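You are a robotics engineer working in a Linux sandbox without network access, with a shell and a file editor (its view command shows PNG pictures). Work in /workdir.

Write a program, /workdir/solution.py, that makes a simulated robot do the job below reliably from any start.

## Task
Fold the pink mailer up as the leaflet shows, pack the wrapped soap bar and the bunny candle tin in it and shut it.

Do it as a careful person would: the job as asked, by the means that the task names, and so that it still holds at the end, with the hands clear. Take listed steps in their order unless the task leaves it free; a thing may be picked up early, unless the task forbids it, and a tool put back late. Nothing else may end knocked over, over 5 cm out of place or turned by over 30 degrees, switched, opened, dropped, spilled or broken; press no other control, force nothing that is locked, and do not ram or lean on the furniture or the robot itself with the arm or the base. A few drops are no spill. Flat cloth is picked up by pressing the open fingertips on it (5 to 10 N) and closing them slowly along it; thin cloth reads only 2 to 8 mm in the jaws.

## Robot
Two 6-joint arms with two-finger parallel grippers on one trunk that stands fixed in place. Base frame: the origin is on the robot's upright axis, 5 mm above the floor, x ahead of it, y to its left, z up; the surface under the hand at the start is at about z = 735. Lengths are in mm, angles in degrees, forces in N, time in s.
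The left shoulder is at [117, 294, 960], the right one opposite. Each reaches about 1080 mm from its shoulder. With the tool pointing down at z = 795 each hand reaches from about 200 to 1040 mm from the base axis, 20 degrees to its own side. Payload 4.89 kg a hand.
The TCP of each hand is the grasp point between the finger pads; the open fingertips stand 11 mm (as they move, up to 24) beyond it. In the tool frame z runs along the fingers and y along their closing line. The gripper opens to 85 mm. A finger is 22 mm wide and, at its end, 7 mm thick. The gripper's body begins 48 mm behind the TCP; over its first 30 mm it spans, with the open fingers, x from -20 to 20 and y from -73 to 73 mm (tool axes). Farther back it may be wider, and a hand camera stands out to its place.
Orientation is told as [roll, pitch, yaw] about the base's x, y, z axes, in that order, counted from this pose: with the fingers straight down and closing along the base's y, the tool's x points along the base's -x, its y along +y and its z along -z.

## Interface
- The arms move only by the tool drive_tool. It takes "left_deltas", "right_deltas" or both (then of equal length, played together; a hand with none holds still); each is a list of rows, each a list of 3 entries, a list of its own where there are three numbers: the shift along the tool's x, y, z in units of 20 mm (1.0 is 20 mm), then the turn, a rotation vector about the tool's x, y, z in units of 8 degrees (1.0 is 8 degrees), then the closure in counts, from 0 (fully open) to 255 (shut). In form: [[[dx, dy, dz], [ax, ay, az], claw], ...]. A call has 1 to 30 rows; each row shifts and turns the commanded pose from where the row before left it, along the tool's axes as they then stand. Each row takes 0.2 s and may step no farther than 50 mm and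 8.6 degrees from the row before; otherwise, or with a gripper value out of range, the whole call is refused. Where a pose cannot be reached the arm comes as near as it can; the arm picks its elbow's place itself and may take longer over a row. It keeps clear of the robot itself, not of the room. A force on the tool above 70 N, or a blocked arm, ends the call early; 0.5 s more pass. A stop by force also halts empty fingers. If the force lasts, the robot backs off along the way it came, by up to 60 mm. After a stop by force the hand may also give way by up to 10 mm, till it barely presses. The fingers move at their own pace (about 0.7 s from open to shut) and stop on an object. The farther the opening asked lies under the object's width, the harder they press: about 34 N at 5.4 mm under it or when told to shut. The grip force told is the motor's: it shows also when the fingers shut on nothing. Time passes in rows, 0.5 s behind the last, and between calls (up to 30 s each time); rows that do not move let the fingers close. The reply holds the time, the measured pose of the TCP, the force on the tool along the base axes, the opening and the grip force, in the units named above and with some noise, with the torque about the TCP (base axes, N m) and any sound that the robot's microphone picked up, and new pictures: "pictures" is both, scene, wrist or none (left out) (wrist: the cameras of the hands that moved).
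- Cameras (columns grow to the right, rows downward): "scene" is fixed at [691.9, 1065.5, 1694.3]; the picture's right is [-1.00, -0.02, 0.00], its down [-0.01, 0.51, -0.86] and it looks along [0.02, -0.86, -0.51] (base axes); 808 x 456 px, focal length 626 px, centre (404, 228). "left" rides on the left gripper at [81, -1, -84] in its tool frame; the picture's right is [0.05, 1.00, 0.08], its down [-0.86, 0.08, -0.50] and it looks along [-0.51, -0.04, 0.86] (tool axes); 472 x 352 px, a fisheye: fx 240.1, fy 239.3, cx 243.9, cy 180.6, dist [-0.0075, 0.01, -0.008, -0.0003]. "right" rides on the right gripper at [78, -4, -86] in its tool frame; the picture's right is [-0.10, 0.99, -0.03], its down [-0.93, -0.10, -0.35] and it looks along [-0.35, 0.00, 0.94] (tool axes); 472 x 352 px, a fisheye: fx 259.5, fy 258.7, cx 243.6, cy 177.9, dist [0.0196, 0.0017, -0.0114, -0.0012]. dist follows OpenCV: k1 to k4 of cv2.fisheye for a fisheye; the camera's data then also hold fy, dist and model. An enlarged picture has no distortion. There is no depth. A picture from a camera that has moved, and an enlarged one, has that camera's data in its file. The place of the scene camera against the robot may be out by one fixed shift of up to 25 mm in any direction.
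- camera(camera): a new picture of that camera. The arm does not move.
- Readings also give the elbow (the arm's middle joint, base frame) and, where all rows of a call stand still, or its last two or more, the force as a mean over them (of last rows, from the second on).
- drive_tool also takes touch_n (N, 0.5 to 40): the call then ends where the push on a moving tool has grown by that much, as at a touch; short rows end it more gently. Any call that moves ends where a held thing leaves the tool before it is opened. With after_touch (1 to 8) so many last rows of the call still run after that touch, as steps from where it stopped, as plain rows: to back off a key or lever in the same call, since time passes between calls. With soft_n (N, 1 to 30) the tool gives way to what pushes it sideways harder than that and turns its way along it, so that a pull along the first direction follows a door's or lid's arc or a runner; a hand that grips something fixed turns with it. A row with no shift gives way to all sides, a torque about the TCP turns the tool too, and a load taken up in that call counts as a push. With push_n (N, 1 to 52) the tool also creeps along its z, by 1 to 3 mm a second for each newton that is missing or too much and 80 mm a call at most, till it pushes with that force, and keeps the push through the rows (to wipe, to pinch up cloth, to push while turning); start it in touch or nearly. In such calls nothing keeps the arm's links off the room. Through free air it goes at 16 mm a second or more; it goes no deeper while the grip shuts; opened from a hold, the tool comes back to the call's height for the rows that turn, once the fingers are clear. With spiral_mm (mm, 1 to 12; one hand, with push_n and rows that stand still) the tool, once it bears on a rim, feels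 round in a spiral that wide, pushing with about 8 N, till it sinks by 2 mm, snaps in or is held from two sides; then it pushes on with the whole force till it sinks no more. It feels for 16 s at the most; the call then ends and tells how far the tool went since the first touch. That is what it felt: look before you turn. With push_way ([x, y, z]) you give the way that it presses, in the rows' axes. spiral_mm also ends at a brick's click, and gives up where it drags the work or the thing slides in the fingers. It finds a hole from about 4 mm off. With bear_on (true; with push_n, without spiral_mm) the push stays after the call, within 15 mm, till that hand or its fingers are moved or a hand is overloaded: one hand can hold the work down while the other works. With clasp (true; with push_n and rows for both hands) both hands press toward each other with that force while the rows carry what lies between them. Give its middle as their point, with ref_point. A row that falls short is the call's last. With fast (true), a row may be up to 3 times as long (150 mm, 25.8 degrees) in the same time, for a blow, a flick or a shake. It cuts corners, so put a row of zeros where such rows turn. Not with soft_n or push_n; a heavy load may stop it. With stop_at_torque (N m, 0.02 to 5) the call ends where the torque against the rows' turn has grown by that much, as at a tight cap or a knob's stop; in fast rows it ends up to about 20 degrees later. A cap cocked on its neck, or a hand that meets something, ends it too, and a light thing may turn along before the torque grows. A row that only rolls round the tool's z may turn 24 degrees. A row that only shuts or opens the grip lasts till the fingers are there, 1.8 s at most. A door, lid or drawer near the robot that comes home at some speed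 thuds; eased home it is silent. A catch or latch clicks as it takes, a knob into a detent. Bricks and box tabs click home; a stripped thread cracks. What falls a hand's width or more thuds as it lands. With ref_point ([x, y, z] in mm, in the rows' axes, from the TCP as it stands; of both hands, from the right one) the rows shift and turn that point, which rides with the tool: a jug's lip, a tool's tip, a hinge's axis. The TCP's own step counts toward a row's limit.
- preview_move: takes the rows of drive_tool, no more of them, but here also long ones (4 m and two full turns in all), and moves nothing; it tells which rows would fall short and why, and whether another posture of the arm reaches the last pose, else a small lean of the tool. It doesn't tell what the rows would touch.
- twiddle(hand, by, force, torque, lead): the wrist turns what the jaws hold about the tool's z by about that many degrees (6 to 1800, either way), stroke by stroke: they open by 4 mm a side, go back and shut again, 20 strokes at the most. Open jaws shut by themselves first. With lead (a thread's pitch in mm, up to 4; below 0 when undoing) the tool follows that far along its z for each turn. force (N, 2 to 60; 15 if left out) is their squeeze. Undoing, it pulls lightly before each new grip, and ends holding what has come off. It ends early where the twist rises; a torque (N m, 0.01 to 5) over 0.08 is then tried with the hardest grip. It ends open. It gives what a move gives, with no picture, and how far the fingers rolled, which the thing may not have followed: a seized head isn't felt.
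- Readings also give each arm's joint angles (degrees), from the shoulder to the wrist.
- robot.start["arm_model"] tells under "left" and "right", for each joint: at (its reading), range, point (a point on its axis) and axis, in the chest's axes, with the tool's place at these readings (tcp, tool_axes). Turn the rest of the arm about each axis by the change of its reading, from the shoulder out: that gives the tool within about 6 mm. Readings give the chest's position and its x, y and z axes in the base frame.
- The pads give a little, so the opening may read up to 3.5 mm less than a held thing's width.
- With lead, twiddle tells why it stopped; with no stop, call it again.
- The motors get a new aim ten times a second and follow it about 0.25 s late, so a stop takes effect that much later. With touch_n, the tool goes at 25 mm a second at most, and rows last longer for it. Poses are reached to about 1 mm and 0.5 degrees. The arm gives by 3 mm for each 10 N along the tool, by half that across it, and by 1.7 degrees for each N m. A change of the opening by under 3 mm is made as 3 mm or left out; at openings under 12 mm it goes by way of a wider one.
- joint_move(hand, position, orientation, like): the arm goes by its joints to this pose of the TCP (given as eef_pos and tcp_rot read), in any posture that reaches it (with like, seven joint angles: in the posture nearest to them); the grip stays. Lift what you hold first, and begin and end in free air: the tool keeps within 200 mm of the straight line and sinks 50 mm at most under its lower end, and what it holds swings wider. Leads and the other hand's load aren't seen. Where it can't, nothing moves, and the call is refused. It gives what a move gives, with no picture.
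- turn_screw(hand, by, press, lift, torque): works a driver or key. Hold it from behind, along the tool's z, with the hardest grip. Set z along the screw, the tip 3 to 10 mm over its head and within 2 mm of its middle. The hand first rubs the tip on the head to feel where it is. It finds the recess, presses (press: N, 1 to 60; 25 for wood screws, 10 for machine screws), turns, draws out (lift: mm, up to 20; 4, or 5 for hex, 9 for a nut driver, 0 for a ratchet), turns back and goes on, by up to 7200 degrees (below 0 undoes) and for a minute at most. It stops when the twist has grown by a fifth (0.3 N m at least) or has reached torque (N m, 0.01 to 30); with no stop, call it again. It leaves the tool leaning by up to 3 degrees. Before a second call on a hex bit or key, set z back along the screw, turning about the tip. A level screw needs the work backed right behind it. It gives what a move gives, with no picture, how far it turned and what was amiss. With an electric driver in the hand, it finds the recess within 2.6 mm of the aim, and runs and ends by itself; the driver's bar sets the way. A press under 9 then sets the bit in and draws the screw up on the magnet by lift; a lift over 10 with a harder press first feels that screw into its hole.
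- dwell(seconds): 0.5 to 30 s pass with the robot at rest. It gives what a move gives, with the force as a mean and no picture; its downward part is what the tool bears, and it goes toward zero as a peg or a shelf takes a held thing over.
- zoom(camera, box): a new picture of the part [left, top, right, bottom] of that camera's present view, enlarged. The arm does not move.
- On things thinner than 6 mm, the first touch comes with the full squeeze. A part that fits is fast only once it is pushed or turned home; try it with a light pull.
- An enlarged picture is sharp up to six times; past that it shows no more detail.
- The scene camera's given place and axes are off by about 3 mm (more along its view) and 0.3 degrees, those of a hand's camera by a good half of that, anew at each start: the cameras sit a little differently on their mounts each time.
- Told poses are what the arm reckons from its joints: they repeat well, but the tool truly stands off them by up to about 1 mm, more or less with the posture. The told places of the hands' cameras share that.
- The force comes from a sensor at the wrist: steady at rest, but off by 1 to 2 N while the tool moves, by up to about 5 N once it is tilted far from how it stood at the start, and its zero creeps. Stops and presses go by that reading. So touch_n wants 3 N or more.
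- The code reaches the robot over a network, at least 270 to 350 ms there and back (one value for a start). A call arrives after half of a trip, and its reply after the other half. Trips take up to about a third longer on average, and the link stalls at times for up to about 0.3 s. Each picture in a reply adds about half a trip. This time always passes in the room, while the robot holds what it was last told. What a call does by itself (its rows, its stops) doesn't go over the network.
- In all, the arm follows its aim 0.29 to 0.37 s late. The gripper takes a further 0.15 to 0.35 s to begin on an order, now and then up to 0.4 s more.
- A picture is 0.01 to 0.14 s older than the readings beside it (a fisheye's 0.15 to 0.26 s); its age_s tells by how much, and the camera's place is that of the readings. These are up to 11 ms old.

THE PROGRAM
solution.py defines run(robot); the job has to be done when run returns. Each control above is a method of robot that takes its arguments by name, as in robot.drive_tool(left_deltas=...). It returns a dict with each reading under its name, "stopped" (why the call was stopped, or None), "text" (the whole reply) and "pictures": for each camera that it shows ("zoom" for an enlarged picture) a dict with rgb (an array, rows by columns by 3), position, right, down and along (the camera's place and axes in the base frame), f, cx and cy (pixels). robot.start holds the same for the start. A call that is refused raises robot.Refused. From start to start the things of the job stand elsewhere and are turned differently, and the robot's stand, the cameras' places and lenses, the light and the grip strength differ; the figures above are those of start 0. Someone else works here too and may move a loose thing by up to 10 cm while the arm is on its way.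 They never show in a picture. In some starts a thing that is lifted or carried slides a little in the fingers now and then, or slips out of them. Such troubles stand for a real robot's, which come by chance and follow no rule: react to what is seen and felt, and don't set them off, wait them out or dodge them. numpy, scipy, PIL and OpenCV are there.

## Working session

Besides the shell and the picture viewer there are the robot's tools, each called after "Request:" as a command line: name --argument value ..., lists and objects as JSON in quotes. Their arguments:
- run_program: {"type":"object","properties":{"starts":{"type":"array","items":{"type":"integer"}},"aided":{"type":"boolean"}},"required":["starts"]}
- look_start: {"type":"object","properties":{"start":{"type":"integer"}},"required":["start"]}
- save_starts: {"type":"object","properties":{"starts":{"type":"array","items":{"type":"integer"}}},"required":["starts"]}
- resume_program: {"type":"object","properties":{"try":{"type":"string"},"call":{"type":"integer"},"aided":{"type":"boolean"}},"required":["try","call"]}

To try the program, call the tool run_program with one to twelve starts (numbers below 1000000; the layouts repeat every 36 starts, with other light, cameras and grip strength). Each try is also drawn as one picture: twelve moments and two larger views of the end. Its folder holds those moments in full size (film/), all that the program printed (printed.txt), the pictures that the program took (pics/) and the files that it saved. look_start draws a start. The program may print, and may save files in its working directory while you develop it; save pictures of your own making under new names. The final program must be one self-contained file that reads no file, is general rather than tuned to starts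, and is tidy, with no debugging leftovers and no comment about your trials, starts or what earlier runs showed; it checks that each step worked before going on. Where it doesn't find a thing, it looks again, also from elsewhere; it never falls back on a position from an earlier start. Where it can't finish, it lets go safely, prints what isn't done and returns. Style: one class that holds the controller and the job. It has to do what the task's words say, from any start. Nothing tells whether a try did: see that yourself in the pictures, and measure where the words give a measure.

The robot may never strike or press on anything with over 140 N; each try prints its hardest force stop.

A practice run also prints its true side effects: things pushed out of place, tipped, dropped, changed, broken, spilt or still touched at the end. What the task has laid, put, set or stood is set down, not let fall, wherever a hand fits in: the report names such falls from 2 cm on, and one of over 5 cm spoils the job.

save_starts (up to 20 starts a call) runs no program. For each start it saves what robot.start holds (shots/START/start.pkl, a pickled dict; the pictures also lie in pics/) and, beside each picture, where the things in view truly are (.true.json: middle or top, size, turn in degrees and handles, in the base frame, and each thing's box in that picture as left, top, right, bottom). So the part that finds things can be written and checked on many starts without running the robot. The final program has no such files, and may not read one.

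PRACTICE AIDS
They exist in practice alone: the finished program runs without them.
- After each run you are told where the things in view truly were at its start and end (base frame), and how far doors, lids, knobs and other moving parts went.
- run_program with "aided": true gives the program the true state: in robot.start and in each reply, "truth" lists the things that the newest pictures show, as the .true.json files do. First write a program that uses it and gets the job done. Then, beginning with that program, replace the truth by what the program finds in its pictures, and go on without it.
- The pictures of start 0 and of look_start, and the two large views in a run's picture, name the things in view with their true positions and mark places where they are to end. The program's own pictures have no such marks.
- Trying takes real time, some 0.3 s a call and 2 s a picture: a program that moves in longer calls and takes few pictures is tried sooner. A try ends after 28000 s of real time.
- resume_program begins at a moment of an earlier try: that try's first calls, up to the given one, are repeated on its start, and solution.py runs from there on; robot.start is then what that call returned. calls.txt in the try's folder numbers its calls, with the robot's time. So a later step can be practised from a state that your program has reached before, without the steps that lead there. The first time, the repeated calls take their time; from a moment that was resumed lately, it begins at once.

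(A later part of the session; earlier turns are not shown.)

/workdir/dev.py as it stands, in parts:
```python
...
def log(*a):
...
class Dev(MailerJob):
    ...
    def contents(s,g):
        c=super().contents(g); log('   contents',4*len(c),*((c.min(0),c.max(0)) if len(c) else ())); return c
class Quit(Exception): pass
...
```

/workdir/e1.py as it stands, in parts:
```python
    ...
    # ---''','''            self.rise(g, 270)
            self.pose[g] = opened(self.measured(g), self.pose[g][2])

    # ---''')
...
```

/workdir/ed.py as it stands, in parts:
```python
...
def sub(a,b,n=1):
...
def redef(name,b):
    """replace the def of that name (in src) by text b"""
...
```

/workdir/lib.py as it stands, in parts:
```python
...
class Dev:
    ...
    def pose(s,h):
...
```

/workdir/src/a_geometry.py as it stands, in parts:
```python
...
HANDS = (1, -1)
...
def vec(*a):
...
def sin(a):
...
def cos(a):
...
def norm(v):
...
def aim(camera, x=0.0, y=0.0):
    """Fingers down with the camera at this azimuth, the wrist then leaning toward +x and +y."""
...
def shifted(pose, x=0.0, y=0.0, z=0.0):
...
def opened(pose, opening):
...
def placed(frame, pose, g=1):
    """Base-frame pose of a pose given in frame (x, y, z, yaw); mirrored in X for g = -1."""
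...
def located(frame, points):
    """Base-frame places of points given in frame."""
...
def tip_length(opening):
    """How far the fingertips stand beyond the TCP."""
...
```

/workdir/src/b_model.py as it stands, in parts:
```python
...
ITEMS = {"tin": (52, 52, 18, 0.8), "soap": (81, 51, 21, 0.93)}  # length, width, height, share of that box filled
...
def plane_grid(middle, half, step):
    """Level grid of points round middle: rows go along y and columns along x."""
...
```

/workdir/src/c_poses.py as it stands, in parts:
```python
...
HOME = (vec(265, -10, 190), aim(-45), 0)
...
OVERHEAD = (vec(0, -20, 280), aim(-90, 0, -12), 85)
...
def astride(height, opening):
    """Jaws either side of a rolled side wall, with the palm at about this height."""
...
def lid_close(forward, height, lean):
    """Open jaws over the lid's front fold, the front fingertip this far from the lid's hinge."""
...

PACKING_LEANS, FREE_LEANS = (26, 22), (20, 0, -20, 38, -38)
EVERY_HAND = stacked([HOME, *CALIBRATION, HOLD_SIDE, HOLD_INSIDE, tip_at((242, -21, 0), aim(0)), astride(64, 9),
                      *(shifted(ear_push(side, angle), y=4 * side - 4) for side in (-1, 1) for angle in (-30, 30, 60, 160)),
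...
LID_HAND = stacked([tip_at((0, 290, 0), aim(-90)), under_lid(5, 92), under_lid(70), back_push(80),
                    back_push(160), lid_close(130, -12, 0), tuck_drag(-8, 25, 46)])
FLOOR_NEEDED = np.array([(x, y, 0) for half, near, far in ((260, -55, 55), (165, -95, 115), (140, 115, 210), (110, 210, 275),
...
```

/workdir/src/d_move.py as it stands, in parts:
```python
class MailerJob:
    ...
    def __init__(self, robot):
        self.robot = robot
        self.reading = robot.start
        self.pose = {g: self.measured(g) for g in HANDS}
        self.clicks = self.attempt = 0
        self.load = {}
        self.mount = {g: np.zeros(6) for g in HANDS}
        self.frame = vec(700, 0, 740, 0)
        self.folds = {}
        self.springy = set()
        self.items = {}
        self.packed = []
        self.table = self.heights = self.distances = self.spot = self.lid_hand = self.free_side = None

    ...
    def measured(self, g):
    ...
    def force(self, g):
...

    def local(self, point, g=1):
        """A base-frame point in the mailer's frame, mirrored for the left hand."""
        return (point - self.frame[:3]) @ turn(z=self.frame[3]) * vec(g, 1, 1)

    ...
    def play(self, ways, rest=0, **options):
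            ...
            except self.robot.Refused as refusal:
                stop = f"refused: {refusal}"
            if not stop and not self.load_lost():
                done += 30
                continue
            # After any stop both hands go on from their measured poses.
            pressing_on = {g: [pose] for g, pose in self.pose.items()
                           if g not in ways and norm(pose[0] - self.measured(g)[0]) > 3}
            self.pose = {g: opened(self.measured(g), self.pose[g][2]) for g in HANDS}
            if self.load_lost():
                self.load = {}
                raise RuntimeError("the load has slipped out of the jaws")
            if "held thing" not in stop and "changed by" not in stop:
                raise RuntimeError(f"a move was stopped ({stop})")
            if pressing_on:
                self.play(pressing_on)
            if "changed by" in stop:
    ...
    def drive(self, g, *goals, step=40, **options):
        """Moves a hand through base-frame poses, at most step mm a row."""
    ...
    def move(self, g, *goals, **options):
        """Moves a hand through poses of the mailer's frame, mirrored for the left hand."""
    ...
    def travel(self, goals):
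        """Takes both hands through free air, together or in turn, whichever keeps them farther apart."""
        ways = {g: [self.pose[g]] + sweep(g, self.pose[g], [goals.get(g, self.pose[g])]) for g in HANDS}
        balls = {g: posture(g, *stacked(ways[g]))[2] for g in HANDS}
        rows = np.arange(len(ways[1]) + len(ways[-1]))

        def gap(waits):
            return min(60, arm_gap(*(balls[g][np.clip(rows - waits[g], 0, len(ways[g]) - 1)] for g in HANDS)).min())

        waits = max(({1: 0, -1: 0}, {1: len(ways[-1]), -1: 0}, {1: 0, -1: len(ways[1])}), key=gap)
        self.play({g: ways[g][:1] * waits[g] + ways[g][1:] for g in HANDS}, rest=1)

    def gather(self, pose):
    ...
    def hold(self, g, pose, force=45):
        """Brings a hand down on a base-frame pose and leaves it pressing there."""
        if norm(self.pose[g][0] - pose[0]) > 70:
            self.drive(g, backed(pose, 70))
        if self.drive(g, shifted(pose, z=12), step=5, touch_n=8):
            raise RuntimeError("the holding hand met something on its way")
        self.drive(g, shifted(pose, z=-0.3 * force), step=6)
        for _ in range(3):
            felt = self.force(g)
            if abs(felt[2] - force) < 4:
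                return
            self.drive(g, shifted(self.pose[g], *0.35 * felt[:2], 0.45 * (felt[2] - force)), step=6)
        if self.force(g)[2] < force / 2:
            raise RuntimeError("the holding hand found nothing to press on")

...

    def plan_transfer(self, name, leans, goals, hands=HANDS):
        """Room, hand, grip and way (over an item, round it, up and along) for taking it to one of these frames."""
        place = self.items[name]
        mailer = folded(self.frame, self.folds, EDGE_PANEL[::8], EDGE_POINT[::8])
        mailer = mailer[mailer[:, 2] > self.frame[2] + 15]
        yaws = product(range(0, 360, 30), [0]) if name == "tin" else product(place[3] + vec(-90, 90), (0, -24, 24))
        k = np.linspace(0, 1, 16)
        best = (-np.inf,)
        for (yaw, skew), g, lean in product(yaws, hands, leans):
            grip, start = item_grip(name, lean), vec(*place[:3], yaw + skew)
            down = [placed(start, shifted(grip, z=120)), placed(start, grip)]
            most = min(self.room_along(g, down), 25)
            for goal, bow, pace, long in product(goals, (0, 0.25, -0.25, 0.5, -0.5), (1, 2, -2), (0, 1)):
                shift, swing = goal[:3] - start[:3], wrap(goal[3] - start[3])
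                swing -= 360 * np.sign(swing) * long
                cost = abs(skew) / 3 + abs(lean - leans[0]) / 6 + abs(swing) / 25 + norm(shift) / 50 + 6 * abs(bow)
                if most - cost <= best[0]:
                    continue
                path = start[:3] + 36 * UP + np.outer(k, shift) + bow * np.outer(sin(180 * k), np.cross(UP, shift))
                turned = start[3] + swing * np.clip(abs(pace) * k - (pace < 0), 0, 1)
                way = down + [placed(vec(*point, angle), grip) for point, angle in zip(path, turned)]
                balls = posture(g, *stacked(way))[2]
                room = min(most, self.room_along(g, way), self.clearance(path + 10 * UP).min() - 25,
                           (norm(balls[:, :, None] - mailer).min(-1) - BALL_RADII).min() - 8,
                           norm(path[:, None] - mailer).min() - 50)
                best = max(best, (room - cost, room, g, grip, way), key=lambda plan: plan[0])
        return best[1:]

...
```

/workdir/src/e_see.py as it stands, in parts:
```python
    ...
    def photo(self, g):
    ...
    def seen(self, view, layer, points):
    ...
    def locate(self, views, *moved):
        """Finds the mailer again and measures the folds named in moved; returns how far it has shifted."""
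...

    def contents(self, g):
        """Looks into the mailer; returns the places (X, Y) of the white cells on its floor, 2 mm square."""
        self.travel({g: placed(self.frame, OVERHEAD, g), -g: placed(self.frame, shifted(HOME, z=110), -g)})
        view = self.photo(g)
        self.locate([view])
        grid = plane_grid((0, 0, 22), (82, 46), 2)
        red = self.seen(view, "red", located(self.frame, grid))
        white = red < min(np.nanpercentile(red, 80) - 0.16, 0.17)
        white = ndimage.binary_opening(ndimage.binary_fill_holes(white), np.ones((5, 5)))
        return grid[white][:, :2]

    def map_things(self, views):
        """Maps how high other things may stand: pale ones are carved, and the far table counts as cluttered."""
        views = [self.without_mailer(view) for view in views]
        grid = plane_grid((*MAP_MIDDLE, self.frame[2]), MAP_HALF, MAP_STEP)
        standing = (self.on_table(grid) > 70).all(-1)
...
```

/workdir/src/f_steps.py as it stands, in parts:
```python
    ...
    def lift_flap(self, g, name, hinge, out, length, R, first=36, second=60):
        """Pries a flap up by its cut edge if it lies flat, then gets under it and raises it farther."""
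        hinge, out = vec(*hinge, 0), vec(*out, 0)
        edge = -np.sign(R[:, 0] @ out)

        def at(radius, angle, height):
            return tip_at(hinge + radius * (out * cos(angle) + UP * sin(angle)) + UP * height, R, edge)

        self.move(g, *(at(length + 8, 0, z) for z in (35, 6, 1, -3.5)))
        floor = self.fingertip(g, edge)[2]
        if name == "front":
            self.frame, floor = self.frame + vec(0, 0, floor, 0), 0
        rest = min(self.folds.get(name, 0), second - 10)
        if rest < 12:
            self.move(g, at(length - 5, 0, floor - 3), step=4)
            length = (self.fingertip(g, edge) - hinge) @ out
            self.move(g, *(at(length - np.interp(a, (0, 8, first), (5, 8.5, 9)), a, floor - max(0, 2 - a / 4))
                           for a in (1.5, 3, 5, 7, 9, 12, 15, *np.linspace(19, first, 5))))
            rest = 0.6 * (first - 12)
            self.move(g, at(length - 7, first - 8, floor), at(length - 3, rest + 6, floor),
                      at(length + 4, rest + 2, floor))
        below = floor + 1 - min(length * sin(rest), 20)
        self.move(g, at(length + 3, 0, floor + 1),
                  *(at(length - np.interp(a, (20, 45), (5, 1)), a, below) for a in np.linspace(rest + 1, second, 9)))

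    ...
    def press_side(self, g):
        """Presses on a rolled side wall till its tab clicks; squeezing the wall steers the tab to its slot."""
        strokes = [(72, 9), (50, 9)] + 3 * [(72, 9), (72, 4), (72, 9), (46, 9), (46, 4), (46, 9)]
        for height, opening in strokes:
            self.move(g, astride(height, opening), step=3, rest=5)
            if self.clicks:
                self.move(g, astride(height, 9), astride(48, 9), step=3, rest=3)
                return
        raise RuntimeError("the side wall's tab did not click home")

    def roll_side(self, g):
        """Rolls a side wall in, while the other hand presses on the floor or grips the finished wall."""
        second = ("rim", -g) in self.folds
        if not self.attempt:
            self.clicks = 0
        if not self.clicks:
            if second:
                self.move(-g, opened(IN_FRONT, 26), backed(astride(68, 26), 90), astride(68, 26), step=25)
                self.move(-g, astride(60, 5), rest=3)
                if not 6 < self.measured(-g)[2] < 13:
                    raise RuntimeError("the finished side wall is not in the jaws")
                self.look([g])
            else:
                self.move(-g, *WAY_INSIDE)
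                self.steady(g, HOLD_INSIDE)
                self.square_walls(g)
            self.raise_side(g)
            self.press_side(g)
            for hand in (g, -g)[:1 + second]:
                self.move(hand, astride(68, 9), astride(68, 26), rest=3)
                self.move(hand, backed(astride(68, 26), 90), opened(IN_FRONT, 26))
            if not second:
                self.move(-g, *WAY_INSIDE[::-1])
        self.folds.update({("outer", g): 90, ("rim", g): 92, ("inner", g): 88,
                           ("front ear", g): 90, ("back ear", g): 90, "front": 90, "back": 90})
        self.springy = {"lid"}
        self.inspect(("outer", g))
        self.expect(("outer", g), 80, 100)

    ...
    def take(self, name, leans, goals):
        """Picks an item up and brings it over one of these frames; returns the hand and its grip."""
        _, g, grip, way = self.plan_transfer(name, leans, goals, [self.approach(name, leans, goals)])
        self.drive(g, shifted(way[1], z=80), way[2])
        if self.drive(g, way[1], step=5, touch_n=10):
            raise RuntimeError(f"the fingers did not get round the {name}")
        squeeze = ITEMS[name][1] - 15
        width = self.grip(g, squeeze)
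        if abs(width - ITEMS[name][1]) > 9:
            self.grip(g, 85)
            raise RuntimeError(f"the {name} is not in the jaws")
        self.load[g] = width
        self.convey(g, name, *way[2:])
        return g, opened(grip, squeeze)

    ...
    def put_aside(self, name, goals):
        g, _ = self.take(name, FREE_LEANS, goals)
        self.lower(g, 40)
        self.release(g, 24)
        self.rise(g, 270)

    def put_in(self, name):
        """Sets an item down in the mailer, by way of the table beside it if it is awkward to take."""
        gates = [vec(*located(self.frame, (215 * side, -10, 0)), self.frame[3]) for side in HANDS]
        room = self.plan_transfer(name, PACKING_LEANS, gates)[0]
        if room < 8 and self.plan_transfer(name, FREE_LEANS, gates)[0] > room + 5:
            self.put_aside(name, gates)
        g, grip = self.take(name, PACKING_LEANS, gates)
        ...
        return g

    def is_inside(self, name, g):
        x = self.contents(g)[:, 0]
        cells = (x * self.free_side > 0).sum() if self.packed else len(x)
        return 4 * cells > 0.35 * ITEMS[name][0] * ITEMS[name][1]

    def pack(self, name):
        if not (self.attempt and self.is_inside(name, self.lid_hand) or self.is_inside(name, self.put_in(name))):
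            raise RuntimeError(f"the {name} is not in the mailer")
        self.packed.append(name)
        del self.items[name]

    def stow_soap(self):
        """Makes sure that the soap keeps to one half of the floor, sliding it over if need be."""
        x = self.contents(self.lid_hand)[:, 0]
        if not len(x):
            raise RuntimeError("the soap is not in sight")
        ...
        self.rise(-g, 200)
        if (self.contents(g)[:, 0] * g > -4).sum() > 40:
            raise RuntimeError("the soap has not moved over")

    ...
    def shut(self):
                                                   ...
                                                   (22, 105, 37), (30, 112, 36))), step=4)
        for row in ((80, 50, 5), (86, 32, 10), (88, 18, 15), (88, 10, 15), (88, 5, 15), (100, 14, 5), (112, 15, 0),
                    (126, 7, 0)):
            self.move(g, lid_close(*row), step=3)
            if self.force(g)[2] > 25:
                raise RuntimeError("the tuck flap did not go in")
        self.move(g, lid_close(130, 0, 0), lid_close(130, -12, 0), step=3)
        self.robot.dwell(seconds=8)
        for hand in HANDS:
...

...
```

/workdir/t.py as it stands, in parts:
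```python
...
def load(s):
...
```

```bash
cd /workdir && ./L 5 10 | sed -n '1,/== 12/p' | grep -v 'scan\|fit#' | cut -c1-140; ./L 6 10 | sed -n '1,/== 12/p' | grep 'W@\|contents [0-9]' | tail -7 | cut -c1-140
```

```text
## /workdir/runs/044_start5
== 10 pack the soap #0 call 179 t508 cpu23 [540.3 -132.3 744.5 -88.9]
 plan soap [661.6 159.3 740.2 63.4] room25 g-1 [-140.6 -20.1 -16.5] [-215. -19. 64.]
 plan soap [661.6 159.3 740.2 63.4] room25 g-1 [-140.6 -20.1 -16.5] [-215. -19. 64.]
 plan soap [656.7 157.6 744.5 61.9] room25 g-1 [-142.1 -20.5 -16. ] [-215. -19. 64.]
#185 grip:626 l e[0 0 2] F[0 -2 5] o63 W@[-290.1 121.2 11.5] y149.9 t0 
FAIL 10 RuntimeError('the soap is not in the jaws')
== 10 pack the soap #1 call 191 t540 cpu25 [540.1 -132.3 744.5 -89. ]
 contents 712 [-20. -22.] [10. 2.]
 plan soap [656.7 157.6 744.5 61.9] room25 g-1 [-142.1 -20.5 -16. ] [-215. -19. 64.]
 plan soap [656.7 157.6 744.5 61.9] room25 g-1 [-142.1 -20.5 -16. ] [-215. -19. 64.]
 plan soap [654.5 160.2 744.5 60.3] room25 g-1 [-143.7 -21. -15.4] [-215. -19. 64.]
#199 grip:626 l e[0 0 1] F[-2 -2 6] o63 W@[-292.8 117.8 11.5] y148.0 t0 
FAIL 10 RuntimeError('the soap is not in the jaws')
== 10 pack the soap #2 call 205 t576 cpu28 [540.1 -132.5 744.5 -88.9]
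 contents 300 [-16. -18.] [2. -4.]
 plan soap [654.5 160.2 744.5 60.3] room25 g-1 [-143.7 -21. -15.4] [-215. -19. 64.]
 plan soap [654.5 160.2 744.5 60.3] room25 g-1 [-143.7 -21. -15.4] [-215. -19. 64.]
 plan soap [652.5 163.3 744.5 58.8] room22 g-1 [-121.2 -11.4 -18.8] [-215. -17.7 63.9]
#214 convey:1305 l e[0 1 -1] F[0 -1 0] o49 W@[-214.2 -8.9 47.5] y90.1 t0 
#215 convey:1305 l e[1 3 0] F[0 -1 0] o49 W@[35. 5. 90.5] y90.1 t14 
 ! 216 stopped in row 16 (left hand): the force on the tool changed by as muc
#216 lower:669 l e[0 0 0] F[0 -1 2] o49 W@[35. 5. 20.5] y90.1 t14 
#217 grip:626 l e[0 0 0] F[0 -1 1] o58 W@[36. 5. 14.5] y91.1 t0 
 contents 3560 [8. -28.] [58. 44.]
== 11 make room for the tin #0 call 221 t623 cpu30 [541.3 -132.4 744.5 -89.1]
 contents 4708 [-26. -38.] [60. 44.]
#227 hold:657 r e[0 0 10] F[0 -5 27] o0 
#228 hold:662 r e[0 2 13] F[0 -3 36] o0 
#229 stow_soap:1360 l e[1 -1 3] F[3 -4 8] o0 
 contents 3544 [10. -28.] [60. 46.]
== 12 pack the tin #0 call 234 t655 cpu31 [540.9 -133. 744.5 -89.5]
#228 convey:1305 l e[-1 1 0] F[1 1 -1] o49 W@[-215.6 -8.5 45.9] y-89.6 t0 
#229 convey:1305 l e[-2 0 0] F[0 0 0] o49 W@[32.8 3.3 87.9] y-89.6 t14 
#230 lower:669 l e[0 0 0] F[1 2 2] o49 W@[33.8 3.4 18.9] y-89.6 t14 
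#231 grip:626 l e[0 0 0] F[0 1 1] o58 W@[34.8 3.6 13.9] y-89.6 t0 
 contents 3884 [10. -42.] [58. 42.]
 contents 4352 [-20. -40.] [60. 42.]
 contents 3932 [10. -42.] [60. 42.]
```

```bash
cd /workdir && ls runs/044_start5/view22* runs/044_start6/view23*; export OMP_NUM_THREADS=1 OPENBLAS_NUM_THREADS=1; python3 vw.py 044_5:221 044_5:223
```

```text
runs/044_start5/view221.pkl
runs/044_start5/view223.pkl
runs/044_start6/view235.pkl
runs/044_start6/view237.pkl
```

View /workdir/v/a.png

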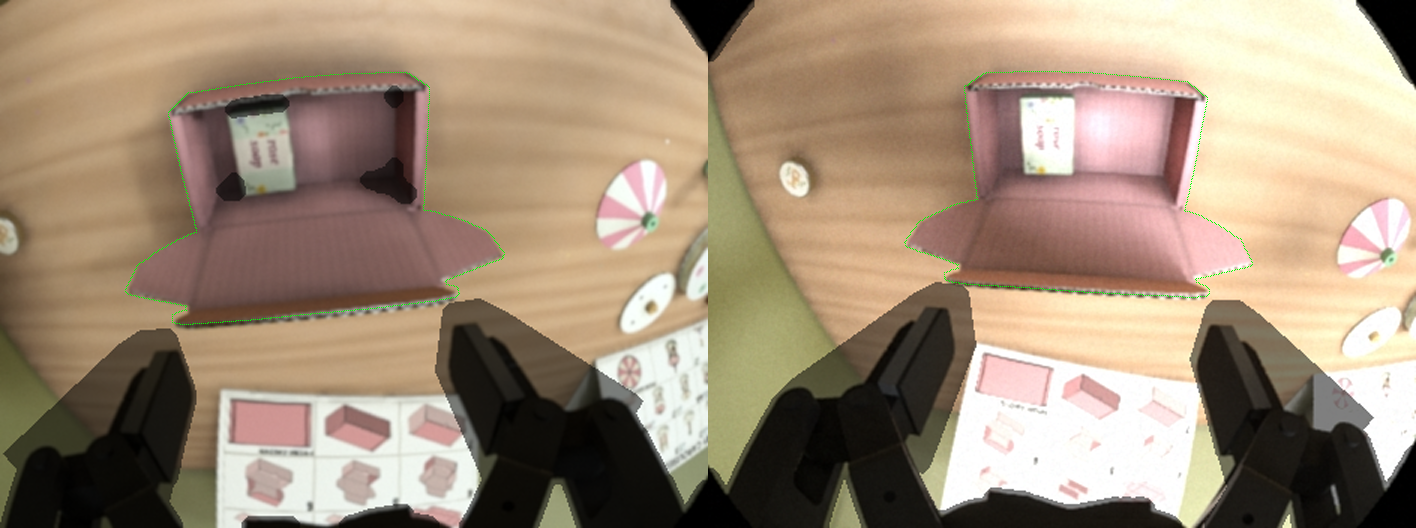

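```bash
cd /workdir && cat > e2.py <<'E'
from ed import *
sub("for z in (35, 6, 1, -3.5))","for z in (35, 16, 9, 6, 3.5, 1, -1.3, -3.5))")
sub("self.drive(g, shifted(pose, z=-0.3 * force), step=6)","self.drive(g, shifted(pose, z=-0.3 * force), step=4)")
sub("self.pose = {g: opened(self.measured(g), self.pose[g][2]) for g in HANDS}","self.pose = {g: self.commanded(g) for g in HANDS}")
sub('''            self.pose[g] = opened(self.measured(g), self.pose[g][2])
''','')
sub('''    def local(self, point''','''    def commanded(self, g):
        """A hand's commanded pose, reckoned from its readings: the arm gives under load."""
        p, R, _ = self.measured(g)
        felt = self.force(g)
        return p - 0.35 * felt * (norm(felt) > 6), R, self.pose[g][2]

    def local(self, point''')
sub('''ways[g][1:] for g in HANDS}, rest=1)
''','''ways[g][1:] for g in HANDS}, rest=3)
        for g in HANDS:
            if norm(self.pose[g][0] - self.measured(g)[0]) > 1.2:
                self.pose[g] = opened(self.measured(g), self.pose[g][2])
''')
sub('''                self.move(g, astride(height, 9), astride(48, 9), step=3, rest=3)
                return
        raise RuntimeError("the side wall's tab did not click home")
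''','''                break
        else:
            raise RuntimeError("the side wall's tab did not click home")
        for height, opening in ((height, 9), (48, 9), (66, 9), (66, 15), (47, 15)):
            self.move(g, astride(height, opening), step=3, rest=2)
''')
sub("self.move(hand, astride(68, 9), astride(68, 26), rest=3)","self.move(hand, astride(68, 15), astride(68, 26), rest=3)")
# lid
redef('lid_close','''
def tuck_steer(forward, height, lean):
    """Open jaws over the lid's front fold, the front fingertip this far from the lid's hinge."""
    R = aim(0, 0, -lean)
    return vec(20, 50.2 - forward, 64.4 + height) - R @ vec(0, 25, tip_length(50)), R, 50


def lid_press(angle, lean=0, opening=85):
    """Rear fingertip on the middle of the lid, which is folded to this angle."""
    R = aim(0, 0, -lean)
    point = vec(20, 50.2 - 44 * sin(angle), 64.4 + 44 * cos(angle))
    return point - R @ vec(0, -opening / 2, tip_length(opening)), R, opening
''')
sub("lid_close(130, -12, 0), tuck_drag","lid_press(105), tuck_drag")
sub('''        for row in ((80, 50, 5), (86, 32, 10), (88, 18, 15), (88, 10, 15), (88, 5, 15), (100, 14, 5), (112, 15, 0),
                    (126, 7, 0)):
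            self.move(g, lid_close(*row), step=3)
            if self.force(g)[2] > 25:
                raise RuntimeError("the tuck flap did not go in")
        self.move(g, lid_close(130, 0, 0), lid_close(130, -12, 0), step=3)
''','''        for row in ((80, 50, 5), (86, 32, 10), (88, 18, 15), (88, 10, 15), (88, 5, 15)):
            self.move(g, tuck_steer(*row), step=3)
            if self.force(g)[2] > 25:
                raise RuntimeError("the tuck flap did not go in")
        self.move(g, *(lid_press(66 + 3 * k, 15 * (1 - k) ** 1.5, 50 + 35 * k) for k in np.linspace(0.1, 1, 10)), rest=2)
        self.move(g, *map(lid_press, range(72, 91, 3)))
        self.move(g, shifted(lid_press(90), z=-13), step=3)
''')
# transfer
sub('''PACKING_LEANS, FREE_LEANS = (26, 22), (20, 0, -20, 38, -38)
''','''PACKING_GRIPS = [(26, 0), (22, 0)]  # lean and skew against the item
ALL_GRIPS = list(product((20, 0, -20, 38, -38), (0, -20, 20)))
''')
sub('''        yaws = product(range(0, 360, 30), [0]) if name == "tin" else product(place[3] + vec(-90, 90), (0, -24, 24))
''','''        yaws = range(0, 360, 30) if name == "tin" else place[3] + vec(-90, 90)
''')
sub("for (yaw, skew), g, lean in product(yaws, hands, leans):","for (lean, skew), yaw, g in product(grips, yaws, hands):")
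sub("abs(skew) / 3 + abs(lean - leans[0]) / 6","abs(skew) / 1.5 + abs(lean - grips[0][0]) / 6")
sub("def plan_transfer(self, name, leans,","def plan_transfer(self, name, grips,")
f='/workdir/src/f_steps.py'; s=open(f).read().replace('leans','grips').replace('PACKING_LEANS','PACKING_GRIPS').replace('FREE_LEANS','ALL_GRIPS'); open(f,'w').write(s)
sub("if abs(width - ITEMS[name][1]) > 9:","if not -9 < width - ITEMS[name][1] < (7 if grips is PACKING_GRIPS else 18):")
redef('contents','''
    def contents(self, g):
        """Looks into the mailer from two places, against glare; returns X of each white square mm of its floor."""
        views = []
        for x in (40, -40):
            self.travel({g: placed(self.frame, shifted(OVERHEAD, x), g),
                         -g: placed(self.frame, shifted(HOME, z=110), -g)})
            views.append(self.photo(g))
        self.locate(views)
        grid = plane_grid((0, 0, 22), (76, 46), 1)
        red = np.fmax.reduce([self.seen(view, "red", located(self.frame, grid)) for view in views])
        white = red < min(np.nanpercentile(red, 80) - 0.18, 0.15)
        white = ndimage.binary_fill_holes(ndimage.binary_closing(white, iterations=3))
        return grid[ndimage.binary_opening(white, np.ones((15, 15)))][:, 0]
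''')
redef('is_inside','''
    def is_inside(self, name, g):
        """Tells whether an item lies in the mailer; of the first one it notes the place."""
        x = self.contents(g)
        if self.packed:
            x = x[x * self.free_side > 0]
        else:
            self.occupied = x
        return len(x) > 0.35 * ITEMS[name][0] * ITEMS[name][1]
''')
sub('''        x = self.contents(self.lid_hand)[:, 0]
        if not len(x):''','''        x = self.contents(self.lid_hand) if self.attempt else self.occupied
        if not len(x):''')
sub("if (self.contents(g)[:, 0] * g > -4).sum() > 40:","if (self.contents(g) * g > -4).sum() > 160:")
sub("self.table = self.heights = self.distances = self.spot = self.lid_hand = self.free_side = None","self.table = self.heights = self.distances = None\n        self.spot = self.lid_hand = self.occupied = self.free_side = None")
sub("log('   contents',4*len(c),","log('   contents',len(c),")
E
python3 e2.py && RETRY=2 ./mk
```

```text
(no output)
```

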